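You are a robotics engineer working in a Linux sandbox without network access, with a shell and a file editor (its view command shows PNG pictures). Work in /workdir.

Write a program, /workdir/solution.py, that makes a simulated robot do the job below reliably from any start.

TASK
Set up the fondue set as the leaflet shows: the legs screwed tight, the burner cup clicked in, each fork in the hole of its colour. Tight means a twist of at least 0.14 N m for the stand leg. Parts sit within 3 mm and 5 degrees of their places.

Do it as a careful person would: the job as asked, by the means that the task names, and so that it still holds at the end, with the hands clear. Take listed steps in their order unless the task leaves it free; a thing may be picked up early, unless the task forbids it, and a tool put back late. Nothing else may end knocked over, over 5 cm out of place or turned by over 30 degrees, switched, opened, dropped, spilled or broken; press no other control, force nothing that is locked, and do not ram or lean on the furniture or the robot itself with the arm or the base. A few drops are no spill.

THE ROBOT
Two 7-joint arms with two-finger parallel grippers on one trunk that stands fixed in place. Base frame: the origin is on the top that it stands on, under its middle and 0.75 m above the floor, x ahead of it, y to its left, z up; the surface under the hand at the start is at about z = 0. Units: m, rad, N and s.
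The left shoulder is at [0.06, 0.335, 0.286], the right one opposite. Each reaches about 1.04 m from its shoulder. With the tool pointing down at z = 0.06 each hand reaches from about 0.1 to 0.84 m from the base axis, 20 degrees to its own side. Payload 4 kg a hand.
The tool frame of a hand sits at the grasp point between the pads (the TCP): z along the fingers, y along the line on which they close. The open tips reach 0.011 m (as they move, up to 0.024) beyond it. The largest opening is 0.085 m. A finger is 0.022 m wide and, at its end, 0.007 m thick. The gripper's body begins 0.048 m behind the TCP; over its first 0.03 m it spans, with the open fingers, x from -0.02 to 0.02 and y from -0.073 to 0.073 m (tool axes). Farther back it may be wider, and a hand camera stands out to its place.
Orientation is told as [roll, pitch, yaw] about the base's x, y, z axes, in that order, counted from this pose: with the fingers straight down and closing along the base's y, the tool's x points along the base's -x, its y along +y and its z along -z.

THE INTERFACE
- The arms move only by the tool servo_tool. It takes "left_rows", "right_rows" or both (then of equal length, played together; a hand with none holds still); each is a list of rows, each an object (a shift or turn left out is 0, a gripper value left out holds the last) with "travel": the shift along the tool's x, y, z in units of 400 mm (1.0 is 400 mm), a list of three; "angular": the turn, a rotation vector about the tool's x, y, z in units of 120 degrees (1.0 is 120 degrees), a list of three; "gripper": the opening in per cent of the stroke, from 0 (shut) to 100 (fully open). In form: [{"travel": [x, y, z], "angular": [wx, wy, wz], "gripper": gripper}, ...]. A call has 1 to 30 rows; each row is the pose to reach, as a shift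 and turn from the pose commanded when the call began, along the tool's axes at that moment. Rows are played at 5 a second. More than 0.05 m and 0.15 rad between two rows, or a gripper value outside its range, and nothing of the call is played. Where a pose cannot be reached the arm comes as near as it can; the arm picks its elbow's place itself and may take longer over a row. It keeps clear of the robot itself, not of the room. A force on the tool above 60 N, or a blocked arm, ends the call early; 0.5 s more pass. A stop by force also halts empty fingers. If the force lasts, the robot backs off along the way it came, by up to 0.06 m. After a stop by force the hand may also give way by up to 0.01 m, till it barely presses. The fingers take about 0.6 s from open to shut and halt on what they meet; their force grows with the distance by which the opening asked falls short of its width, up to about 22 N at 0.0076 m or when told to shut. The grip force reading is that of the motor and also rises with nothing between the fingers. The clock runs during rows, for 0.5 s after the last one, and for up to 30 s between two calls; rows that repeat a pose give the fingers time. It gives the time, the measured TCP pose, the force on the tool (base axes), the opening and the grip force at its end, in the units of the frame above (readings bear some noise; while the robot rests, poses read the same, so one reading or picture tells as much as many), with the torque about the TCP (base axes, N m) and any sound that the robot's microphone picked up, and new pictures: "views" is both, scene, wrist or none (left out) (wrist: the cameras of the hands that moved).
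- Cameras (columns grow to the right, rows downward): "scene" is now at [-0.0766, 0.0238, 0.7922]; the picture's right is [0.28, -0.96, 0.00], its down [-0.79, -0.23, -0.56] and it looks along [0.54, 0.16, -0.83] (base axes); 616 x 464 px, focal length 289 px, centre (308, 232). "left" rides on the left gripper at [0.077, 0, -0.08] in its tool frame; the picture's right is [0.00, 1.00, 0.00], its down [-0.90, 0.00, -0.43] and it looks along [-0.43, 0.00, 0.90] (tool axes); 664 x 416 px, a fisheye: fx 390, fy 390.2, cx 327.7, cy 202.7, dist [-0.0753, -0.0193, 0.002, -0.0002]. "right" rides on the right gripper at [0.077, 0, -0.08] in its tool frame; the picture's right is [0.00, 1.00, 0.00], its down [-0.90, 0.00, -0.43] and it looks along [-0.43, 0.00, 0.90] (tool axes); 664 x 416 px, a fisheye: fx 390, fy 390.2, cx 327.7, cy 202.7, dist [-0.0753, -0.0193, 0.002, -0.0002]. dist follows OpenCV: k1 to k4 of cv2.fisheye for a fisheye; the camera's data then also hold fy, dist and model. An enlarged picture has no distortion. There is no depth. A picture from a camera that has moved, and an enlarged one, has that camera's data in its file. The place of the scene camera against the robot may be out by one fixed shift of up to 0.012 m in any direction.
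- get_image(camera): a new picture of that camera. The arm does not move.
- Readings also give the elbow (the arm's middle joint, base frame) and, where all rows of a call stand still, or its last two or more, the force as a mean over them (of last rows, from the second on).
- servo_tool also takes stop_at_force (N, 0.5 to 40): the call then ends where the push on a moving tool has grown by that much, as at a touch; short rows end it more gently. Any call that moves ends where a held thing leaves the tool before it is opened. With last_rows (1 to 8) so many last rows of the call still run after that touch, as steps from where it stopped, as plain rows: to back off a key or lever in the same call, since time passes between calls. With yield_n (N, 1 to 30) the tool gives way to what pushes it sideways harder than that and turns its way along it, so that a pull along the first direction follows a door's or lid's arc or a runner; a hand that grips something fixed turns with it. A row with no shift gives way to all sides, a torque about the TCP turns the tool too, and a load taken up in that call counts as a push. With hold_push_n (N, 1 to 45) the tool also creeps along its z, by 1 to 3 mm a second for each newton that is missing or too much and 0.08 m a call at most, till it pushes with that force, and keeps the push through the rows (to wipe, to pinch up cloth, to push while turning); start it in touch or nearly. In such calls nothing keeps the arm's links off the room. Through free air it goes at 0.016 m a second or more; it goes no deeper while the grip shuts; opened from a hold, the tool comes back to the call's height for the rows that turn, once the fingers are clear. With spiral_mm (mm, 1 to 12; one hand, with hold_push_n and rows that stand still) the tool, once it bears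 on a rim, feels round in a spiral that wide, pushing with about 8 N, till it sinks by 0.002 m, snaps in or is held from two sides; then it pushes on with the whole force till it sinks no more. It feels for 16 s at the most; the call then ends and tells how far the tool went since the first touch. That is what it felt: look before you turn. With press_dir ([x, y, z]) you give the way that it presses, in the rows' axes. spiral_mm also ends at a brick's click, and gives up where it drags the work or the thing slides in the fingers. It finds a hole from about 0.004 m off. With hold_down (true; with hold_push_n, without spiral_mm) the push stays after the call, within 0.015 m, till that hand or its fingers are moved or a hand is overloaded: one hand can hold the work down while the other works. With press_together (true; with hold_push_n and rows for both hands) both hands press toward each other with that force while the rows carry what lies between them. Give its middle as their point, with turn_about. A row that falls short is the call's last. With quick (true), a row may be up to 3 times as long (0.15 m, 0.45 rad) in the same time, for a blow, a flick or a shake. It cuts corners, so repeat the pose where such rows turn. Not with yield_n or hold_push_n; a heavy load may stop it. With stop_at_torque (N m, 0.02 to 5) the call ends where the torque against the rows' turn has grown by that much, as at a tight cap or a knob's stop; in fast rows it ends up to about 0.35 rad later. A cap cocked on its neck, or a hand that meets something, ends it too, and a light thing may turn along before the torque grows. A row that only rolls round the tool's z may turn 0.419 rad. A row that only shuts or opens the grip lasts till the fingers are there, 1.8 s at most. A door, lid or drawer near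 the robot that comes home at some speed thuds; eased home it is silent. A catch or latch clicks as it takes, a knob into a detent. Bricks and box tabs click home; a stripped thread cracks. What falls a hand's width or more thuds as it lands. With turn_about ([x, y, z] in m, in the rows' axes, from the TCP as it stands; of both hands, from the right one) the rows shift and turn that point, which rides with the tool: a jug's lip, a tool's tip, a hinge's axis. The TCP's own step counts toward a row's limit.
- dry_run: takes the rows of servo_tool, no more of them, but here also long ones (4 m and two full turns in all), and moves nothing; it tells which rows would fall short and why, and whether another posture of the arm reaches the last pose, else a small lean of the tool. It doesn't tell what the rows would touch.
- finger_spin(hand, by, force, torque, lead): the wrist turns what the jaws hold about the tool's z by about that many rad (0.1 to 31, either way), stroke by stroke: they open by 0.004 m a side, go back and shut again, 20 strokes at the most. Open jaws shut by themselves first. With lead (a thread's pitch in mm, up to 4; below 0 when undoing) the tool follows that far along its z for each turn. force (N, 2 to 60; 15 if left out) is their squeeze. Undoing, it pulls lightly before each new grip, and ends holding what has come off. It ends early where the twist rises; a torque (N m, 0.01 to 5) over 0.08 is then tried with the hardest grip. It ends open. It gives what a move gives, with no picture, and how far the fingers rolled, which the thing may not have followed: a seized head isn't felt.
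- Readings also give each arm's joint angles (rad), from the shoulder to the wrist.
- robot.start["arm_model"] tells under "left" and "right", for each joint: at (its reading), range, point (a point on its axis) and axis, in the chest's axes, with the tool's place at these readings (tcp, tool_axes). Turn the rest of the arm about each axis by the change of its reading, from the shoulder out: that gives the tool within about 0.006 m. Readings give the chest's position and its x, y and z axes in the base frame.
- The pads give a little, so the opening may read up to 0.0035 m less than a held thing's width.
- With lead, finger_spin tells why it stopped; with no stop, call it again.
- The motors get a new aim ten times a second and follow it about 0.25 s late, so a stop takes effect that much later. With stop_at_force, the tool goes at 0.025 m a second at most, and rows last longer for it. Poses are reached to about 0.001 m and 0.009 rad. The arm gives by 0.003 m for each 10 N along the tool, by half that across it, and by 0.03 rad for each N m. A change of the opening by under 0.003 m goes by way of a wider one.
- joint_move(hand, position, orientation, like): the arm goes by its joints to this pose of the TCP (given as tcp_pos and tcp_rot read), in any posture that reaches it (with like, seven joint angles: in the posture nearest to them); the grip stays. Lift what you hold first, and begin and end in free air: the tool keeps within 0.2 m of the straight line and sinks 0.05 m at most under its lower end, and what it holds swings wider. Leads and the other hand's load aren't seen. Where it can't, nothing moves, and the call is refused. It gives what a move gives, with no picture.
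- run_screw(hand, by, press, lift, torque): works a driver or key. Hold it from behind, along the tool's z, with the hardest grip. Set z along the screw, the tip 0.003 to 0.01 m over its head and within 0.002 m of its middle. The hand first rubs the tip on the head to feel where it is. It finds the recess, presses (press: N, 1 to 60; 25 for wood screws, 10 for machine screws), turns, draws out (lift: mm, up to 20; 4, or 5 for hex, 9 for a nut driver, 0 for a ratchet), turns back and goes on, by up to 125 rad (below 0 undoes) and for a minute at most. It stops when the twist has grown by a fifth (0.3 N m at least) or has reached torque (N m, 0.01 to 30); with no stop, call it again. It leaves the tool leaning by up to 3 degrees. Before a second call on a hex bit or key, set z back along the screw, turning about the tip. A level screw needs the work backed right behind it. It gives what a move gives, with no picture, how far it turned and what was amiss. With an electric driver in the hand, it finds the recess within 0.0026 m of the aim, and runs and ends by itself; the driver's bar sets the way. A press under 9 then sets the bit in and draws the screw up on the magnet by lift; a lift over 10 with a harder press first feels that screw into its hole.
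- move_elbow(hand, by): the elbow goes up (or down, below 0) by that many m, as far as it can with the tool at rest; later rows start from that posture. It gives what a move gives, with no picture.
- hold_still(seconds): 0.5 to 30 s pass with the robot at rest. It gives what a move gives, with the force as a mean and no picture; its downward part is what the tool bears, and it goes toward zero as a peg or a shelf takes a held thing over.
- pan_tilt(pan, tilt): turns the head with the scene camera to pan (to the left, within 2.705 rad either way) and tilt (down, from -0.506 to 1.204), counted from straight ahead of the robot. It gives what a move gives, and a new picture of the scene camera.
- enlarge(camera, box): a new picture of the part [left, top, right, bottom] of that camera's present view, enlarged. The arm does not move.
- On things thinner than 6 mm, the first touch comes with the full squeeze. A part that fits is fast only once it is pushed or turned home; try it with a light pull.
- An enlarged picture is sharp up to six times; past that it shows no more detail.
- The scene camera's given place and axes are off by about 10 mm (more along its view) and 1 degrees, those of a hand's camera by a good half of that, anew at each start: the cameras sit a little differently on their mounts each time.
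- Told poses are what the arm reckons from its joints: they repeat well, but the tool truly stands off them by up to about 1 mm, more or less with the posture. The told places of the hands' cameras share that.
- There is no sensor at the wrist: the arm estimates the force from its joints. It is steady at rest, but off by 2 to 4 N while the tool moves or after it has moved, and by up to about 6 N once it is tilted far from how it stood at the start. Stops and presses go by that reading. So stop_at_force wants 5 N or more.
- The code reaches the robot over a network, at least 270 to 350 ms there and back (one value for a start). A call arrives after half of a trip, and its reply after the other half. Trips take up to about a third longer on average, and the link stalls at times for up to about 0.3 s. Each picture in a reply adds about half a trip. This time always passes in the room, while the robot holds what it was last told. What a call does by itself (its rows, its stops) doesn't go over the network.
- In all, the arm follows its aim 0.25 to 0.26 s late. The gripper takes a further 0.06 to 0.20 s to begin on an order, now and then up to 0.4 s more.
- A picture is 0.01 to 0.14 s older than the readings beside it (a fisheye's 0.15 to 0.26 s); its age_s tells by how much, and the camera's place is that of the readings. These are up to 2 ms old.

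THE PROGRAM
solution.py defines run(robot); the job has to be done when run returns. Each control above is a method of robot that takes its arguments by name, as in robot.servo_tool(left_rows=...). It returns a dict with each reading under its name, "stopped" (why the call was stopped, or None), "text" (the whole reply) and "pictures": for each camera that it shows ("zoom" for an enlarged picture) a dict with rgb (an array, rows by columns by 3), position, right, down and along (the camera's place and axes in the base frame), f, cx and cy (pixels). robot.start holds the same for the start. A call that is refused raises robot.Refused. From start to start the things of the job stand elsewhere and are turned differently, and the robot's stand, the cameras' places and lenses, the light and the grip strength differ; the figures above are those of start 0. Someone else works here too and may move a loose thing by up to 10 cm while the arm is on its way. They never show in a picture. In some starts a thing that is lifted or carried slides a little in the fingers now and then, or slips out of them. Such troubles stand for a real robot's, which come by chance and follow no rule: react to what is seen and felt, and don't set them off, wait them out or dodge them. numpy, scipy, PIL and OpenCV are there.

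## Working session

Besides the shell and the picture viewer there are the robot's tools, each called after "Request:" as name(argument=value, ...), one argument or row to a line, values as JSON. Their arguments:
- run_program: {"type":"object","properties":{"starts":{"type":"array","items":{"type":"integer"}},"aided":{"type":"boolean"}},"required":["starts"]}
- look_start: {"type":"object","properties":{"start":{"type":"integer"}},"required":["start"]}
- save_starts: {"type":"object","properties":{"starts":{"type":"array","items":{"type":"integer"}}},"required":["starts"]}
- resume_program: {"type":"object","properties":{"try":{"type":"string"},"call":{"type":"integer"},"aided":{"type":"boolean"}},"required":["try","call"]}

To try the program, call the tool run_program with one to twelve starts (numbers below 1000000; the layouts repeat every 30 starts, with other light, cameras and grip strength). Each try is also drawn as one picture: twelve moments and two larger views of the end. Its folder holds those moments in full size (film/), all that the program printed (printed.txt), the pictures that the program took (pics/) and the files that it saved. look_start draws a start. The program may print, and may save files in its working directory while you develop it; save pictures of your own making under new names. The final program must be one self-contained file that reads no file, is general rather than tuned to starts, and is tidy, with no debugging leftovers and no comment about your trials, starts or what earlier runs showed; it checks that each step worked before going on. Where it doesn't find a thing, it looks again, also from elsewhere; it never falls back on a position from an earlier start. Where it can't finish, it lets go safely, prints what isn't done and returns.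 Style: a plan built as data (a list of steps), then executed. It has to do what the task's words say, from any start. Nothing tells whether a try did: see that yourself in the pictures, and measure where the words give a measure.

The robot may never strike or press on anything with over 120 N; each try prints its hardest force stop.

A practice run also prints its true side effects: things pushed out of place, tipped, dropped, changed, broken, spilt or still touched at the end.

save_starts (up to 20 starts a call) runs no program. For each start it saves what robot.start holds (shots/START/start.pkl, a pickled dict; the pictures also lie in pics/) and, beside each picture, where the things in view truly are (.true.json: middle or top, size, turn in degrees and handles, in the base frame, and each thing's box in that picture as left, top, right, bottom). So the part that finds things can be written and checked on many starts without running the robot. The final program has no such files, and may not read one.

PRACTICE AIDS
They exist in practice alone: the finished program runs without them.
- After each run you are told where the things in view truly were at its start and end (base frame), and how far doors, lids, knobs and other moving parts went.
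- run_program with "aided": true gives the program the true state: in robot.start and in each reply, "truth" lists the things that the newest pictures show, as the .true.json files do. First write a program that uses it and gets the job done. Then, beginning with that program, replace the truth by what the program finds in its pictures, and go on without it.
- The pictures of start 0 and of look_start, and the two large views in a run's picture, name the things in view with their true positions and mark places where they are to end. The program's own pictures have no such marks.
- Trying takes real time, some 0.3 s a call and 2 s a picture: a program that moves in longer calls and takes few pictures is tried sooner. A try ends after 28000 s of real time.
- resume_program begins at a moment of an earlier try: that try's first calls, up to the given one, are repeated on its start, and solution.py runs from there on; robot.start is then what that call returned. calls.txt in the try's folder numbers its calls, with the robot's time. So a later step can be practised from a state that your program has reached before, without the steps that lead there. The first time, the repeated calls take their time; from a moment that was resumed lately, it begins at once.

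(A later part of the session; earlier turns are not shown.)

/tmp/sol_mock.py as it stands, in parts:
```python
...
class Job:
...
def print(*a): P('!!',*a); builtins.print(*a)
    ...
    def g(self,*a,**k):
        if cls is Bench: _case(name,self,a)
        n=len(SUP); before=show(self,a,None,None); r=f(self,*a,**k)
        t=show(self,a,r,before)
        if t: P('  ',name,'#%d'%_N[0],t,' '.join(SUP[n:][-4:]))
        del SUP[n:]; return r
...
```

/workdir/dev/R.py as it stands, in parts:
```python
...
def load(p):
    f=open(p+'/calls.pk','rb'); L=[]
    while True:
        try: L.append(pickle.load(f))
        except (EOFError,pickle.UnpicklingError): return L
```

```bash
cd /workdir; cat src/d_hand.py; cat dev/R.py; cat dev/C.py
```

```text
# ------------------------------------------------------------------------------ moving a hand

class Link:
    """Calls to the robot, its latest readings and the sounds that it has heard."""

    def __init__(self, robot):
        self.robot = robot
        self.readings, self.heard = robot.start, set()

    def call(self, control, **arguments):
        try:
            reply = getattr(self.robot, control)(**arguments)
        except self.robot.Refused as refusal:
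            raise Setback(f"{control} was refused: {refusal}") from None
        if "left_tcp_pos" in reply:
            self.readings = reply
        self.heard.update(str(reply.get("heard", "")).replace(",", " ").split())
        return reply


class Hand:
    """One arm with its gripper and camera."""

    def __init__(self, link, name):
        self.link, self.name = link, name
        start = link.robot.start
        self.arm = Arm(start["arm_model"][name], np.array(start["chest position"]))
        self.lens = Lens(link, name, self.pose, [0.005] * 3 + [0.01] * 3)
        self.chance = np.random.default_rng(0)

    def reading(self, key):
        return np.array(self.link.readings[f"{self.name}_{key}"])

    @property
    def pose(self):
        axes = Rotation.from_euler("xyz", self.reading("tcp_rot")).as_matrix()
        return frame(self.reading("tcp_pos"), axes) @ DOWN

    @property
    def posture(self):
        return self.reading("joint angles")

    @property
    def opening(self):
        return float(self.reading("opening"))

    def solids(self, posture):
        """This arm as an obstacle for the other one."""
        points, _, tool = (a[0] for a in self.arm.forward(posture[None]))
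        palm = apply(tool, [[0, 0, -0.06]])[0]
        return [capsule(points[1], points[3], 0.07), capsule(points[3], points[5], 0.07),
                capsule(points[5], palm, 0.07), Solid(shift(*palm), (0, 0, 0), skin=0.12)]

    def look(self, points):
        return self.lens.look(self.pose, points, self.opening)

    def look_wide(self):
        return self.look(apply(self.pose, [[0.16, y, 0.2] for y in (-0.19, 0.19)] + [[-0.15, 0, 0.2]]))

    # -- planning

    def options(self, poses, obstacles):
        """Postures for the first pose from which all poses are reached, and what each costs."""
        nothing = np.zeros((0, 7)), np.zeros(0)
        found = [self.arm.postures(pose) for pose in poses]
        if any(f is None for f in found):
            return nothing
        postures, links = np.array([f[0] for f in found]), np.array([f[1] for f in found])
        slack = self.arm.slack(postures).min(0)
        usable = (slack.min(-1) > 0.08) & (np.abs(postures - postures[0]).max((0, 3)) < 1.3)
        if not usable.any():
            return nothing
        gaps = obstacles.gaps(links.reshape(-1, 4), 0.08).reshape(links.shape[:3]).min((0, 2))
        usable &= gaps > 0
        cost = (np.maximum(0.6 - slack[..., [0, 2, 4, 6]], 0).sum(-1) * 2
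                + np.maximum(0.25 - slack[..., [1, 3, 5]], 0).sum(-1) * 3
                + np.abs(SWIVELS) * 0.7 + np.maximum(0.06 - gaps, 0) * 15
                + np.maximum(0.4 - np.abs(postures[..., 5]).min(0), 0) * 3)
        return postures[0][usable], cost[usable]

    def margin(self, start, end, balls, obstacles, enough):
        """The least gap on the joints' straight way between two postures."""
        count = 1 + int(np.abs(end - start).max() / 0.05)
        points, _, tools = self.arm.forward(np.linspace(start, end, count + 1))
        least = obstacles.gaps(link_balls(self.arm.shoulder, points[:, 3], points[:, 5]).reshape(-1, 4)).min()
        for k in np.argsort(np.abs(np.arange(count + 1) - count / 2)):
            if least < enough:
                break
            least = min(least, obstacles.gaps(carried(tools[k], balls)).min())
        return least

    def route(self, goal, balls, obstacles):
        """Postures to pass on a free way from the present posture to the goal."""
        start = self.posture
        need = min(0.02, *(self.margin(q, q, balls, obstacles, -1) - 0.003 for q in (start, goal)))

        def free(*postures):
            return all(self.margin(a, b, balls, obstacles, need) >= need for a, b in zip(postures, postures[1:]))

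        if free(start, goal):
            return [goal]
        ends = self.arm.forward(np.array([start, goal]))[2]
        for height in (0.05, 0.1, 0.16):
            above = [self.arm.settle(q, raised(end, height)) for q, end in zip((start, goal), ends)]
            if self.arm.slack(np.array(above)).min() > 0.04:
                for way in ([above[0]], [above[1]], above):
                    if free(start, *way, goal):
                        return way + [goal]
        for spread in np.linspace(0.1, 0.7, 400):
            detour = self.chance.normal(0, spread, 7) * [1, 1, 0.5, 1, 0.5, 0.5, 0.3]
            for way in ([(start + goal) / 2 + detour], [start + detour, goal + detour]):
                if self.arm.slack(np.array(way)).min() > 0.1 and free(way[0], way[-1]) and free(start, *way, goal):
                    return way + [goal]
        raise Setback(f"no free way for the {self.name} hand")

    # -- moving

    def swing(self, goal, depth=0):
        """Go to a posture by the joints, in pieces that keep the tool near a straight line."""
        start = self.posture
        tools = self.arm.forward(np.linspace(start, goal, 9))[2]
        places = tools[:, :3, 3]
        bow = np.linalg.norm(places - np.linspace(places[0], places[-1], 9), axis=1).max()
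        sag = min(places[0, 2], places[-1, 2]) - places[:, 2].min()
        if depth >= 3 or (bow < 0.1 and sag < 0.025 and np.abs(goal - start).max() < 2.4):
            rpy = Rotation.from_matrix((tools[-1] @ DOWN)[:3, :3]).as_euler("xyz")
            try:
                reply = self.link.call("joint_move", hand=self.name, position=places[-1].tolist(),
                                       orientation=rpy.tolist(), like=goal.tolist())
            except Setback:
                if depth >= 3:
                    raise
            else:
                if reply["stopped"]:
                    raise Setback(f"the {self.name} arm was stopped: {reply['stopped']}")
                return
        self.swing((start + goal) / 2, depth + 1)
        self.swing(goal, depth + 1)

    def travel(self, pose, posture, balls, obstacles):
        for via in self.route(self.arm.settle(posture, pose), balls, obstacles):
            self.swing(via)

    def rows(self, rows, **how):
        return self.link.call("servo_tool", **{f"{self.name}_rows": rows}, views="none", **how)

    def slide(self, goal, step=0.025, **how):
        """Move the tool in a straight line; the reply tells whether something stopped it."""
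        while True:
            way = untwist(inverse(self.pose) @ goal)
            count = max(1, math.ceil(np.linalg.norm(way[:3]) / step), math.ceil(np.linalg.norm(way[3:]) / 0.1))
            rows = [{"travel": (way[:3] * k / count / 0.4).tolist(), "angular": (way[3:] * k / count / THIRD).tolist()}
                    for k in range(1, min(count, 30) + 1)]
            reply = self.rows(rows, **how)
            if count <= 30 or reply["stopped"] or "out of reach" in reply["text"]:
                return reply

    def go(self, goal, step=0.025, **how):
        """Move in a straight line through free air and make sure of arriving."""
        reply = self.slide(goal, step, **how)
        distance, angle = apart(self.pose, goal)
        if distance > 0.004 or angle > 0.03:
            raise Setback(f"the {self.name} hand fell short by {distance:.3f} m: {reply['stopped'] or 'no stop'}")

    def ease(self, goal, force):
        """Move slowly in a straight line near other things. False if one of them stopped the tool."""
        return not self.slide(goal, 0.005, stop_at_force=force)["stopped"] or apart(self.pose, goal)[0] < 0.003

    def steady(self, goal):
        """Go to a pose and trim away what the arm's sag leaves over."""
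        self.go(goal)
        for _ in range(2):
            distance, angle = apart(self.pose, goal)
            if distance > 0.0003 or angle > 0.003:
                self.slide(goal)

    def grip(self, opening):
        return self.rows([{"gripper": float(np.clip(100 * opening / STROKE, 0, 100))}])
import pickle
def load(p):
    f=open(p+'/calls.pk','rb'); L=[]
    while True:
        try: L.append(pickle.load(f))
        except (EOFError,pickle.UnpicklingError): return L
# replay of logged Bench calls
import os,sys; os.environ['OMP_NUM_THREADS']='1'; os.environ['OPENBLAS_NUM_THREADS']='1'
sys.path.insert(0,'/workdir/dev')
from S import *
from R import load
from PIL import Image
cv2.setNumThreads(1)
KINDS={'first leg':LEG,'second leg':LEG,'third leg':LEG,**{k.name:k for k in [CUP,TIN,DAMPER,RING,POT,CROCK,LID,*FORKS]}}
_TN={'leg':'stand leg','damper':'burner damper','pot':'fondue pot','crock':'dip crock','lid':'fondue lid'}
class Run:
    def __init__(s,name):
        s.name=name; s.dir=f'/workdir/runs/{name}'; L=load(s.dir); s.start=L[0]; s.calls={r[0]:r for r in L[1:]}
        for c,p in s.start['pictures'].items(): p['rgb']=np.array(Image.open(glob.glob(f'{s.dir}/pics/000_{c}.png')[0]).convert('RGB'))
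        s.files=dict(zip([r[0] for r in L[1:] if r[1]=='enlarge'],sorted(glob.glob(s.dir+'/pics/*_zoom.png'),key=lambda f:int(os.path.basename(f).split('_')[0]))))
        s.cases=[]; f=open(s.dir+'/cases.pk','rb')
        while True:
            try: s.cases.append(pickle.load(f))
            except (EOFError,pickle.UnpicklingError): break
    def pic(s,e,LN):
        _,n,lens,carrier,opening,mount,wood,fingers=e
        d=dict(s.calls[n][3]['cams']['zoom']); d['rgb']=np.array(Image.open(s.files[n]).convert('RGB'))
        LN[lens].mount.values=mount.copy(); LN[lens].wood=wood
        p=Picture(d,LN[lens],carrier,opening); p.fingers=[Solid(*f) for f in fingers]; p.n=n; p.truth=s.calls[n][3].get('truth'); return p
    def case(s,c):
        name,n,parts,args,truth=c; LN=lenses(s.start)
        b=Bench([Part(nm,KINDS[nm],*rest) for nm,*rest in parts[2:]]); b.board.pose=parts[0][1]; b.leaflet.pose=parts[1][1]; b.room=room(b.board.pose)
        def dec(x):
            if isinstance(x,tuple) and x[0]=='pic': return s.pic(x,LN)
            if isinstance(x,tuple) and x[0]=='part': return [p for p in b.parts if p.name==x[1]][0]
            if isinstance(x,list): return [dec(y) for y in x]
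            return x
        return b,dec(args),truth
    def get(s,name,n): return s.case([c for c in s.cases if c[0]==name and c[1]==n][0])
    def all(s,name,part=None):
        return [c for c in s.cases if c[0]==name and (part is None or any(isinstance(a,tuple) and a[0]=='part' and part in a[1] for a in c[3]))]
def tof(kind,pose,truth):
    b=kind.balls()[:,:3]; c=(b.max(0)+b.min(0))/2
    if kind in FORKS: c=np.array([0,0,.0885])
    name=_TN.get(kind.name,kind.name.replace(' fork',' fondue fork'))
    ts=[t for t in truth or [] if t['name']==name]
    if not ts or pose is None: return None,np.full(3,np.nan)
    cs=[apply(pose@turn(Z,a),c) for a in (around(3) if kind is RING else [0])]
    t,c=min(((t,c) for t in ts for c in cs),key=lambda tc:np.linalg.norm(tc[0]['centre']-tc[1]))
    return t,(c-t['centre'])*1e3
def runs(prefix): return sorted([os.path.basename(d) for d in glob.glob(f'/workdir/runs/{prefix}_start*')],key=lambda n:int(n.split('start')[1]))
def save(ims,path='/tmp/v.png',cols=3,size=520):
    ims=[cv2.resize(i,(size,size),interpolation=cv2.INTER_AREA) for i in ims]
    while len(ims)%cols: ims.append(np.zeros_like(ims[0]))
    Image.fromarray(np.vstack([np.hstack(ims[i:i+cols]) for i in range(0,len(ims),cols)])).save(path)
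```

```bash
cd /workdir/dev; cat > t_legs.py <<'E'
import sys,re,glob,numpy as np
from R import load
for d in sorted(glob.glob(f'/workdir/runs/{sys.argv[1]}_start*'),key=lambda n:int(n.split('start')[1])):
    L=open(d+'/out.txt').read().split('\n')
    step=None; out=[]; prev=None
    print(d.split('/')[-1], [l for l in open(d+'/printed.txt').read().split('\n') if 'leg' in l and 'turn' in l][:3])
    cur={}
    for l in L:
        if l.startswith('=='): 
            step=l[3:].split(' #')[0]; g=[]; felt=[]
        if 'leg' not in (step or ''): continue
        if l.strip().startswith('grip'): g.append(float(l.split()[-2]))
        if 'torque grew' in l: felt.append(l.split('row ')[1].split()[0])
        if 'finger_spin' in l: felt.append(l.split('rolled: ')[1][:50].replace('| strokes:','s').replace('| stopped: the twist at the wrist','STOP'))
        if 'cheapest_grasp' in l: felt.append(l.split()[2]+' tilt '+l.split()[6])
        if l.strip().startswith('confirm'):
            print('   ',step[:22].ljust(22),re.sub(r'\s+',' ',l.split('#')[1]).replace('leg ','').ljust(50),g[:3],len(g),felt); g=[]; felt=[]
E
python3 t_legs.py 024 | cut -c1-220
```

```text
024_start0 []
    put on the first leg   51 44.0 z47.0 -103.0 z47.0 -71.0 z69.0             [] 0 []
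    screw down the first l 67 44.0 z47.0 -103.0 z47.0 -62.0 z65.0             [] 0 ['left tilt 0.00', '16.232 s 6', '10.542 s 6 | stopped: the twist at the wr']
    tighten the first leg  107 44.0 z47.0 -103.0 z47.0 -63.0 z65.0            [21.6, 21.7, 21.3] 6 ['left tilt 0.55', '5', '5']
    put on the second leg  133 44.0 z47.0 -88.0 z69.0 -63.0 z65.0             [] 0 []
    screw down the second  149 44.0 z47.0 -78.0 z65.0 -63.0 z65.0             [] 0 ['left tilt 0.00', '15.184 s 6', '9.547 s 6 | stopped: it turns too hard, o']
    tighten the second leg 180 44.0 z47.0 -87.0 z65.0 -63.0 z65.0             [21.4, 21.5, 19.1] 4 ['right tilt 0.55', '3', '4']
    put on the third leg   208 29.0 z69.0 -87.0 z65.0 -63.0 z65.0             [] 0 []
    screw down the third l 224 43.0 z65.0 -87.0 z65.0 -63.0 z65.0             [] 0 ['right tilt 0.00', '15.708 s 6', '8.727 s 5 | stopped: it turns too hard, o']
    tighten the third leg  249 29.0 z65.0 -87.0 z65.0 -63.0 z65.0             [21.3, 21.6, 18.3] 3 ['right tilt 0.55', '5', '5']
024_start4 []
    put on the first leg   55 90.0 z47.0 -90.0 z47.0 -161.0 z69.0             [] 0 []
    screw down the first l 72 90.0 z47.0 -90.0 z47.0 -149.0 z65.0             [] 0 ['left tilt 0.00', '15.882 s 6', '12.566 s 5', '3.002 s 3']
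    tighten the first leg  97 90.0 z47.0 -90.0 z47.0 -153.0 z65.0             [20.6, 21.0, 20.0] 3 ['right tilt 0.55', '5', '5']
    put on the second leg  124 89.0 z69.0 -90.0 z47.0 -153.0 z65.0            [] 0 []
    screw down the second  140 103.0 z65.0 -90.0 z47.0 -153.0 z65.0           [] 0 ['right tilt 0.00', '17.802 s 6', '9.547 s 6 | stopped: it turns too hard, o']
    tighten the second leg 184 101.0 z65.0 -90.0 z47.0 -153.0 z65.0           [20.6, 21.1, 20.3] 7 ['right tilt 0.55', '5', '5']
    put on the third leg   214 101.0 z65.0 -46.0 z69.0 -153.0 z65.0           [] 0 []
    screw down the third l 231 101.0 z65.0 -34.0 z65.0 -153.0 z65.0           [] 0 ['left tilt 0.00', '14.312 s 6', '12.566 s 5', '4.259 s 3']
    tighten the third leg  258 101.0 z65.0 -46.0 z65.0 -153.0 z65.0           [21.2, 21.1, 20.0] 3 ['right tilt 0.75', '5', '5']
024_start11 []
    put on the first leg   53 4.0 z47.0 -167.0 z69.0 -71.0 z47.0              [] 0 []
    screw down the first l 69 4.0 z47.0 -164.0 z65.0 -71.0 z47.0              [] 0 ['left tilt 0.00', '16.93 s 6', '8.308 s 5 | stopped: the twist at the wri']
    tighten the first leg  94 4.0 z47.0 -166.0 z65.0 -71.0 z47.0              [36.9, 23.0, 21.6] 3 ['left tilt 0.55', '2', '3']
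    put on the second leg  122 4.0 z47.0 -166.0 z65.0 -41.0 z69.0             [] 0 []
    screw down the second  138 4.0 z47.0 -166.0 z65.0 -34.0 z65.0             [] 0 ['left tilt 0.00', '16.057 s 6', '8.866 s 5 | stopped: the twist at the wri']
    tighten the second leg 163 4.0 z47.0 -166.0 z65.0 -41.0 z65.0             [36.5, 37.1, 28.9] 3 ['left tilt 0.55', '5', '5']
    put on the third leg   193 -41.0 z69.0 -166.0 z65.0 -41.0 z65.0           [] 0 []
    screw down the third l 209 -36.0 z65.0 -166.0 z65.0 -41.0 z65.0           [] 0 ['right tilt 0.00', '14.312 s 6', '10.559 s 7 | stopped: the twist at the wr']
    tighten the third leg  233 -41.0 z65.0 -166.0 z65.0 -41.0 z65.0           [36.7, 36.6, 29.0] 3 ['right tilt 0.55', '5', '3']
024_start12 []
    put on the first leg   52 -42.0 z47.0 -77.0 z47.0 -167.0 z69.0            [] 0 []
    screw down the first l 68 -42.0 z47.0 -77.0 z47.0 -153.0 z65.0            [] 0 ['left tilt 0.00', '15.01 s 6', '10.437 s 6 | stopped: it turns too hard, ']
    tighten the first leg  98 -42.0 z47.0 -77.0 z47.0 -153.0 z65.0            [21.8, 22.0, 21.4] 4 ['left tilt 0.55', '2', '2']
    put on the second leg  128 -72.0 z69.0 -77.0 z47.0 -153.0 z65.0           [] 0 []
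    screw down the second  144 -61.0 z65.0 -77.0 z47.0 -153.0 z65.0           [] 0 ['right tilt 0.00', '16.755 s 6', '9.983 s 6 | stopped: it turns too hard, o']
    tighten the second leg 173 -72.0 z65.0 -77.0 z47.0 -153.0 z65.0           [21.9, 21.6, 19.6] 4 ['right tilt 0.55', '5', '5']
    put on the third leg   204 -72.0 z65.0 -92.0 z69.0 -153.0 z65.0           [] 0 []
    screw down the third l 220 -72.0 z65.0 -81.0 z65.0 -153.0 z65.0           [] 0 ['left tilt 0.00', '15.184 s 6', '10.001 s 6 | stopped: the twist at the wr']
    tighten the third leg  252 -72.0 z65.0 -92.0 z65.0 -153.0 z65.0           [22.2, 21.6, 19.4] 4 ['right tilt 0.75', '5', '5']
024_start13 []
    put on the first leg   53 176.0 z69.0 -52.0 z47.0 177.0 z47.0             [] 0 []
    screw down the first l 69 -179.0 z65.0 -52.0 z47.0 177.0 z47.0            [] 0 ['left tilt 0.00', '14.661 s 6', '10.105 s 7 | stopped: the twist at the wr']
    tighten the first leg  94 176.0 z65.0 -52.0 z47.0 177.0 z47.0             [42.9, 22.7, 25.0] 3 ['left tilt 0.55', '4', '5']
    put on the second leg  122 176.0 z65.0 -36.0 z69.0 177.0 z47.0            [] 0 []
    screw down the second  138 176.0 z65.0 -36.0 z65.0 177.0 z47.0            [] 0 ['left tilt 0.00', '14.137 s 6', '10.804 s 6 | stopped: the twist at the wr']
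    tighten the second leg 178 176.0 z65.0 -36.0 z65.0 177.0 z47.0            [42.9, 25.9, 24.7] 6 ['left tilt 0.55', '3', '2']
    put on the third leg   208 176.0 z65.0 -36.0 z65.0 117.0 z69.0            [] 0 []
    screw down the third l 224 176.0 z65.0 -36.0 z65.0 124.0 z65.0            [] 0 ['right tilt 0.00', '17.104 s 6', '8.098 s 5 | stopped: the twist at the wri']
    tighten the third leg  268 176.0 z65.0 -36.0 z65.0 117.0 z65.0            [43.2, 22.6, 20.7] 7 ['right tilt 0.55', '3']
    tighten the third leg  297 176.0 z65.0 -36.0 z65.0 117.0 z65.0            [42.8, 17.9, 21.2] 4 ['right tilt 0.55', '2', '2']
024_start14 []
    put on the first leg   52 160.0 z69.0 160.0 z47.0 138.0 z47.0             [] 0 []
    screw down the first l 68 169.0 z65.0 160.0 z47.0 138.0 z47.0             [] 0 ['left tilt 0.00', '15.708 s 6', '8.762 s 5 | stopped: the twist at the wri']
    tighten the first leg  113 160.0 z65.0 160.0 z47.0 138.0 z47.0            [29.3, 29.8, 29.8] 7 ['left tilt 0.55', '5', '2']
    put on the second leg  149 160.0 z65.0 -169.0 z69.0 138.0 z47.0           [] 0 []
    screw down the second  165 160.0 z65.0 -163.0 z65.0 138.0 z47.0           [] 0 ['left tilt 0.00', '15.359 s 6', '9.652 s 6 | stopped: the twist at the wri']
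    tighten the second leg 195 160.0 z65.0 -170.0 z65.0 138.0 z47.0           [29.8, 29.8, 23.5] 4 ['left tilt 0.55', '2', '3']
    put on the third leg   223 160.0 z65.0 -170.0 z65.0 153.0 z69.0           [] 0 []
    screw down the third l 239 160.0 z65.0 -170.0 z65.0 161.0 z65.0           [] 0 ['left tilt 0.00', '17.628 s 6', '7.226 s 6 | stopped: the twist at the wri']
    tighten the third leg  266 160.0 z65.0 -170.0 z65.0 153.0 z65.0           [29.9, 29.6, 23.1] 3 ['right tilt 0.55', '4', '3']
024_start15 []
    put on the first leg   51 161.0 z69.0 -33.0 z47.0 -98.0 z47.0             [] 0 []
    screw down the first l 67 170.0 z65.0 -33.0 z47.0 -98.0 z47.0             [] 0 ['left tilt 0.00', '16.93 s 6', '7.854 s 6 | stopped: the twist at the wri']
    tighten the first leg  92 160.0 z65.0 -33.0 z47.0 -98.0 z47.0             [29.0, 28.7, 28.2] 3 ['left tilt 0.55', '2', '5']
    put on the second leg  121 160.0 z65.0 -63.0 z69.0 -98.0 z47.0            [] 0 []
    screw down the second  137 160.0 z65.0 -61.0 z65.0 -98.0 z47.0            [] 0 ['right tilt 0.00', '14.486 s 6', '10.542 s 7 | stopped: the twist at the wr']
    tighten the second leg 167 160.0 z65.0 -63.0 z65.0 -98.0 z47.0            [29.1, 28.7, 28.1] 4 ['right tilt 0.55', '2', '2']
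    put on the third leg   195 160.0 z65.0 -63.0 z65.0 -144.0 z69.0           [] 0 []
    screw down the third l 211 160.0 z65.0 -63.0 z65.0 -141.0 z65.0           [] 0 ['right tilt 0.00', '14.661 s 6', '10.088 s 7 | stopped: the twist at the wr']
    tighten the third leg  245 160.0 z65.0 -63.0 z65.0 -144.0 z65.0           [29.0, 28.3, 27.9] 5 ['right tilt 0.55', '2', '2']
024_start16 []
    put on the first leg   51 95.0 z47.0 -157.0 z69.0 -159.0 z47.0            [] 0 []
    screw down the first l 67 95.0 z47.0 -155.0 z65.0 -159.0 z47.0            [] 0 ['right tilt 0.00', '15.882 s 6', '8.762 s 5 | stopped: the twist at the wri']
    tighten the first leg  92 95.0 z47.0 -157.0 z65.0 -159.0 z47.0            [42.9, 26.5, 25.0] 3 ['right tilt 0.55', '5', '5']
    put on the second leg  120 64.0 z69.0 -157.0 z65.0 -159.0 z47.0           [] 0 []
    screw down the second  136 64.0 z65.0 -157.0 z65.0 -159.0 z47.0           [] 0 ['right tilt 0.00', '14.137 s 6', '10.559 s 6 | stopped: the twist at the wr']
    tighten the second leg 163 64.0 z65.0 -157.0 z65.0 -159.0 z47.0           [42.5, 26.2, 25.0] 3 ['left tilt 0.55', '5', '5']
    put on the third leg   193 64.0 z65.0 -157.0 z65.0 -99.0 z69.0            [] 0 []
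    screw down the third l 209 64.0 z65.0 -157.0 z65.0 -98.0 z65.0            [] 0 ['right tilt 0.00', '16.057 s 6', '8.762 s 5 | stopped: the twist at the wri']
    tighten the third leg  233 64.0 z65.0 -157.0 z65.0 -99.0 z65.0            [42.5, 17.8, 16.7] 3 ['right tilt 0.55', '2', '2']
024_start17 []
    put on the first leg   52 -142.0 z47.0 -91.0 z47.0 -137.0 z69.0           [] 0 []
    screw down the first l 68 -142.0 z47.0 -91.0 z47.0 -130.0 z65.0           [] 0 ['left tilt 0.00', '15.882 s 6', '8.954 s 6 | stopped: the twist at the wri']
    tighten the first leg  93 -142.0 z47.0 -91.0 z47.0 -137.0 z65.0           [36.8, 20.1, 21.9] 3 ['left tilt 0.55', '3', '4']
    put on the second leg  121 -142.0 z47.0 -91.0 z69.0 -136.0 z65.0          [] 0 []
    screw down the second  137 -142.0 z47.0 -84.0 z65.0 -136.0 z65.0          [] 0 ['left tilt 0.00', '14.486 s 6', '10.297 s 7 | stopped: the twist at the wr']
    tighten the second leg 162 -142.0 z47.0 -91.0 z65.0 -136.0 z65.0          [36.1, 18.6, 22.0] 3 ['left tilt 0.55', '2', '4']
    put on the third leg   190 -83.0 z69.0 -91.0 z65.0 -136.0 z65.0           [] 0 []
    screw down the third l 206 -74.0 z65.0 -91.0 z65.0 -136.0 z65.0           [] 0 ['left tilt 0.00', '17.628 s 6', '7.435 s 5 | stopped: the twist at the wri']
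    tighten the third leg  233 -82.0 z65.0 -91.0 z65.0 -136.0 z65.0           [36.7, 22.2, 22.0] 3 ['right tilt 0.55', '5', '5']
024_start18 []
    put on the first leg   54 136.0 z47.0 125.0 z47.0 142.0 z69.0             [] 0 []
    screw down the first l 70 136.0 z47.0 125.0 z47.0 144.0 z65.0             [] 0 ['left tilt 0.00', '17.453 s 6', '7.418 s 5 | stopped: the twist at the wri']
    tighten the first leg  115 136.0 z47.0 125.0 z47.0 142.0 z65.0            [43.0, 18.4, 16.9] 7 ['left tilt 0.55', '3']
    tighten the first leg  139 136.0 z47.0 125.0 z47.0 142.0 z65.0            [42.6, 18.5, 16.5] 3 ['left tilt 0.55', '3', '3']
    put on the second leg  167 136.0 z47.0 -176.0 z69.0 142.0 z65.0           [] 0 []
    screw down the second  183 136.0 z47.0 -176.0 z65.0 142.0 z65.0           [] 0 ['left tilt 0.00', '15.708 s 6', '8.762 s 5 | stopped: the twist at the wri']
    tighten the second leg 210 136.0 z47.0 -176.0 z65.0 142.0 z65.0           [42.5, 26.0, 25.3] 3 ['right tilt 0.55', '5', '5']
    put on the third leg   241 167.0 z69.0 -176.0 z65.0 142.0 z65.0           [] 0 []
    screw down the third l 257 167.0 z65.0 -176.0 z65.0 142.0 z65.0           [] 0 ['left tilt 0.00', '14.835 s 6', '10.105 s 6 | stopped: the twist at the wr']
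    tighten the third leg  289 167.0 z65.0 -176.0 z65.0 142.0 z65.0           [43.3, 23.4, 20.9] 4 ['right tilt 0.55', '2', '2']
024_start19 []
    put on the first leg   50 -38.0 z47.0 138.0 z69.0 84.0 z47.0              [] 0 []
    screw down the first l 66 -38.0 z47.0 147.0 z65.0 84.0 z47.0              [] 0 ['right tilt 0.00', '16.057 s 6', '8.954 s 6 | stopped: the twist at the wri']
    tighten the first leg  91 -38.0 z47.0 138.0 z65.0 84.0 z47.0              [32.0, 32.0, 31.0] 3 ['right tilt 0.55', '2', '2']
    put on the second leg  119 -69.0 z69.0 138.0 z65.0 84.0 z47.0             [] 0 []
    screw down the second  135 -58.0 z65.0 138.0 z65.0 84.0 z47.0             [] 0 ['right tilt 0.00', '16.93 s 6', '8.447 s 6 | stopped: the twist at the wri']
    tighten the second leg 162 -62.0 z65.0 138.0 z65.0 84.0 z47.0             [32.0, 32.1, 31.5] 3 ['left tilt 0.55', '5', '2']
    put on the third leg   192 -62.0 z65.0 138.0 z65.0 159.0 z69.0            [] 0 []
    screw down the third l 208 -62.0 z65.0 138.0 z65.0 169.0 z65.0            [] 0 ['right tilt 0.00', '15.882 s 6', '8.971 s 5 | stopped: the twist at the wri']
    tighten the third leg  233 -62.0 z65.0 138.0 z65.0 159.0 z65.0            [31.7, 31.7, 30.9] 3 ['right tilt 0.55', '4', '5']
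024_start25 []
    put on the first leg   52 -25.0 z69.0 -37.0 z47.0 73.0 z47.0              [] 0 []
    screw down the first l 68 -15.0 z65.0 -37.0 z47.0 73.0 z47.0              [] 0 ['left tilt 0.00', '15.184 s 6', '9.634 s 7 | stopped: the twist at the wri']
    tighten the first leg  113 -25.0 z65.0 -37.0 z47.0 73.0 z47.0             [27.9, 28.3, 27.5] 7 ['left tilt 0.55']
    tighten the first leg  157 -25.0 z65.0 -37.0 z47.0 73.0 z47.0             [27.5, 28.2, 27.6] 7 ['left tilt 0.55']
    tighten the first leg  185 -25.0 z65.0 -37.0 z47.0 73.0 z47.0             [27.5, 27.7, 27.3] 3 ['right tilt 0.55', '5', '5']
    put on the second leg  213 -25.0 z65.0 -37.0 z47.0 29.0 z69.0             [] 0 []
    screw down the second  229 -25.0 z65.0 -37.0 z47.0 34.0 z65.0             [] 0 ['right tilt 0.00', '17.453 s 6', '7.679 s 6 | stopped: the twist at the wri']
    tighten the second leg 253 -25.0 z65.0 -37.0 z47.0 29.0 z65.0             [27.9, 27.6, 24.2] 3 ['right tilt 0.55', '3', '3']
    put on the third leg   283 -25.0 z65.0 -21.0 z69.0 29.0 z65.0             [] 0 []
    screw down the third l 299 -25.0 z65.0 -14.0 z65.0 29.0 z65.0             [] 0 ['left tilt 0.00', '17.628 s 6', '7.61 s 5 | stopped: the twist at the wris']
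    tighten the third leg  326 -25.0 z65.0 -22.0 z65.0 29.0 z65.0             [27.9, 27.9, 19.6] 3 ['right tilt 0.55', '2', '2']
```

```bash
cd /workdir/dev; cat ../runs/024_start12/printed.txt; cat > t_nip.py <<'E'
import sys,numpy as np
from R import load
np.set_printoptions(precision=3,suppress=True,linewidth=220)
L=load('/workdir/runs/'+sys.argv[1]); a,b=int(sys.argv[2]),int(sys.argv[3])
for r in L[1:]:
    if a<=r[0]<=b and not isinstance(r[3],str):
        k=r[2]; h='left' if 'left_rows' in k or k.get('hand')=='left' or k.get('camera')=='left' else 'right'
        R=r[3]
        rows=k.get(h+'_rows'); 
        d=f"{len(rows)} rows {rows[-1] if 'gripper' in rows[-1] else ''}" if rows else ''
        tr=[(t['yaw'],round(t['centre'][2]*1e3)) for t in R.get('truth') or [] if t['name']=='stand leg' and t['centre'][2]>.06]
        print(r[0],r[1],h,d,{x:v for x,v in k.items() if x.startswith('stop')},R.get('clock'),R.get(h+'_tcp_pos'),R.get(h+'_tcp_rot'),'F',R.get(h+'_wrist_force'),'T',R.get(h+'_ft_torque'),R.get(h+'_opening'),R.get(h+'_grasp_force'),bool(R.get('stopped')),tr)
E
python3 t_nip.py 024_start12 68 98; grep -n "NIP\|FOOT" ../src/*.py | head -30
```

```text
Setback (put the white fork into its hole): the board is not where it was.
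The fondue set is set up.
68 enlarge left  {} None None None F None T None None None False [(-153.0, 65)]
69 servo_tool left 1 rows {'gripper': 46.470588235294116} {} 249.1 [0.4703, -0.0597, 0.1693] [-0.002, -0.005, 0.901] F [-0.2, 1.3, 0.7] T [-0.05, -0.01, 0.04] 0.0401 0.0 False [(-153.0, 65)]
70 joint_move left  {} 250.5 [0.4711, -0.0598, 0.2203] [-0.002, -0.005, 0.901] F [1.2, 1.0, -0.4] T [-0.11, 0.19, -0.15] 0.0401 0.0 False [(-153.0, 65)]
71 joint_move left  {} 253.2 [0.4072, -0.0961, 0.1501] [0.0, -0.546, 0.525] F [1.9, 1.0, 1.6] T [-0.27, 0.29, 0.04] 0.0401 0.1 False [(-153.0, 65)]
72 enlarge left  {} None None None F None T None None None False [(-153.0, 65)]
73 servo_tool left 4 rows  {} 255.2 [0.4335, -0.0801, 0.1004] [0.0, -0.553, 0.52] F [1.9, 0.4, 2.1] T [-0.27, 0.35, 0.15] 0.0401 0.1 False [(-153.0, 65)]
74 enlarge left  {} None None None F None T None None None False [(-153.0, 65)]
75 servo_tool left 1 rows  {} 256.7 [0.4347, -0.0816, 0.1009] [-0.002, -0.551, 0.529] F [0.9, -0.1, 1.8] T [-0.08, 0.33, 0.2] 0.0401 0.0 False [(-153.0, 65)]
76 servo_tool left 14 rows  {'stop_at_force': 9} 260.5 [0.464, -0.0634, 0.045] [0.002, -0.553, 0.52] F [1.0, 0.6, 2.6] T [-0.2, 0.18, 0.08] 0.0401 0.0 False [(-153.0, 65)]
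77 servo_tool left 1 rows  {} 261.4 [0.4639, -0.0637, 0.0454] [0.0, -0.553, 0.52] F [0.9, 0.9, 2.7] T [-0.36, 0.19, 0.02] 0.0401 0.1 False [(-153.0, 65)]
78 servo_tool left 1 rows  {} 262.4 [0.4639, -0.0637, 0.0454] [-0.002, -0.539, 0.52] F [0.6, 1.0, 1.3] T [-0.24, 0.08, 0.14] 0.0401 0.1 False [(-153.0, 65)]
79 servo_tool left 1 rows  {} 263.4 [0.4641, -0.0638, 0.0452] [0.0, -0.553, 0.529] F [0.0, 1.0, 1.4] T [-0.23, 0.06, 0.07] 0.0401 0.1 False [(-153.0, 65)]
80 servo_tool left 1 rows {'gripper': 0.0} {} 264.6 [0.4639, -0.0637, 0.0452] [0.0, -0.553, 0.529] F [0.2, 1.6, 1.3] T [-0.22, 0.03, 0.0] 0.0258 21.8 False [(-153.0, 65)]
81 servo_tool left 1 rows {'gripper': 18.926065839179703} {} 265.6 [0.4639, -0.0637, 0.0452] [0.0, -0.553, 0.529] F [0.2, 1.6, 1.4] T [-0.23, 0.03, -0.01] 0.0258 22.0 False [(-153.0, 65)]
82 servo_tool left 5 rows  {'stop_at_torque': 0.15} 266.9 [0.4641, -0.0627, 0.0451] [0.002, -0.557, 0.417] F [2.2, 0.7, 2.4] T [-0.05, 0.37, 0.04] 0.0258 22.0 True [(-152.0, 65)]
83 servo_tool left 4 rows  {} 268.5 [0.4623, -0.0605, 0.0446] [-0.007, -0.55, 0.089] F [1.5, 1.2, 3.3] T [-0.09, 0.3, 0.09] 0.0241 22.1 False [(-153.0, 65)]
84 servo_tool left 1 rows {'gripper': 46.470588235294116} {} 269.7 [0.4623, -0.0605, 0.0445] [-0.007, -0.55, 0.089] F [1.5, 1.3, 2.5] T [-0.17, 0.28, 0.16] 0.0394 0.0 False [(-153.0, 65)]
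85 servo_tool left 5 rows  {} 271.5 [0.4638, -0.0635, 0.046] [-0.002, -0.555, 0.532] F [0.4, 0.8, 2.5] T [-0.38, 0.03, -0.01] 0.0394 0.0 False [(-153.0, 65)]
86 servo_tool left 1 rows {'gripper': 18.926065839179703} {} 272.8 [0.4638, -0.0637, 0.0455] [-0.002, -0.555, 0.531] F [1.4, 0.0, 1.8] T [-0.34, 0.13, 0.11] 0.0258 21.4 False [(-153.0, 65)]
87 servo_tool left 5 rows  {'stop_at_torque': 0.15} 274.6 [0.4628, -0.0606, 0.045] [-0.006, -0.552, 0.078] F [3.2, -1.6, 1.0] T [-0.39, 0.24, 0.23] 0.0241 17.0 False [(-153.0, 65)]
88 servo_tool left 1 rows  {} 275.6 [0.4628, -0.0606, 0.0451] [-0.002, -0.552, 0.079] F [3.4, -2.8, 1.0] T [-0.3, 0.27, 0.25] 0.0241 17.4 False [(-153.0, 65)]
89 servo_tool left 1 rows {'gripper': 46.470588235294116} {} 276.8 [0.4631, -0.0591, 0.046] [0.009, -0.553, 0.073] F [2.9, 1.4, 1.0] T [-0.2, 0.36, 0.03] 0.0394 0.0 False [(-153.0, 65)]
90 servo_tool left 5 rows  {} 278.6 [0.4639, -0.0636, 0.045] [-0.002, -0.55, 0.536] F [2.5, 0.8, 1.9] T [-0.27, 0.38, 0.1] 0.0394 0.1 False [(-153.0, 65)]
91 servo_tool left 1 rows {'gripper': 18.926065839179703} {} 280.0 [0.4633, -0.0641, 0.0455] [0.0, -0.552, 0.534] F [1.3, 1.6, 2.9] T [-0.13, 0.25, 0.22] 0.0258 21.0 False [(-153.0, 65)]
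92 servo_tool left 5 rows  {'stop_at_torque': 0.15} 281.2 [0.4632, -0.0636, 0.0452] [0.0, -0.553, 0.476] F [1.7, 0.9, 3.9] T [-0.32, 0.36, 0.11] 0.0258 21.3 True [(-153.0, 65)]
93 servo_tool left 4 rows  {} 282.8 [0.4635, -0.0605, 0.0447] [-0.005, -0.557, 0.087] F [4.8, -1.0, 1.0] T [-0.18, 0.31, 0.14] 0.0241 18.0 False [(-153.0, 65)]
94 servo_tool left 1 rows {'gripper': 46.470588235294116} {} 284.3 [0.4631, -0.0601, 0.0459] [-0.007, -0.557, 0.087] F [2.2, 0.3, 1.3] T [-0.16, 0.3, 0.13] 0.0394 0.1 False [(-153.0, 65)]
95 servo_tool left 5 rows  {} 286.1 [0.4639, -0.0636, 0.044] [0.002, -0.553, 0.53] F [1.8, 1.0, 1.1] T [-0.17, 0.26, 0.09] 0.0394 0.1 False [(-153.0, 65)]
96 servo_tool left 11 rows  {} 289.1 [0.4077, -0.096, 0.151] [0.004, -0.551, 0.527] F [2.0, 0.0, 1.7] T [-0.15, 0.42, 0.05] 0.0394 0.1 False [(-153.0, 65)]
97 enlarge left  {} None None None F None T None None None False [(-153.0, 65)]
98 enlarge left  {} None None None F None T None None None False [(-153.0, 65)]
../src/b_parts.py:112:FOOT = Hold(0.0255, 0.002, 0.014)     # the leg by its wide foot, where the fingers have the most leverage
../src/e_plan.py:7:NIP = 0.45              # how far the hand swings round a leg to tighten it
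../src/e_plan.py:123:    choices, balls = [], gripper_balls(FOOT.width + FOOT.slack)
../src/e_plan.py:125:        for tool in grasps(part, FOOT, tilt):
../src/e_plan.py:126:            swung = [part.pose @ turn(Z, -k * NIP) @ inverse(part.pose) @ tool for k in (0.5, 1)]
../src/e_plan.py:130:                choices += [choice for choice in pick_choices(hand, part, FOOT, tool, obstacles)
../src/g_job.py:24:NIP_GRIP = 27       # N; with this grip on a leg's foot the fingers slip well above TIGHT, and spare the thread
../src/g_job.py:453:        hand = self.clasp(part, FOOT, lambda: self.cheapest_grasp(nip_choices, part))
../src/g_job.py:454:        squeeze = FULL_SQUEEZE * NIP_GRIP / float(hand.reading("grasp_force"))
../src/g_job.py:456:        swung = part.pose @ turn(Z, -NIP) @ inverse(part.pose) @ tool
../src/g_job.py:458:            hand.grip(FOOT.width - squeeze)
../src/g_job.py:461:            hand.grip(FOOT.width + FOOT.slack)
```

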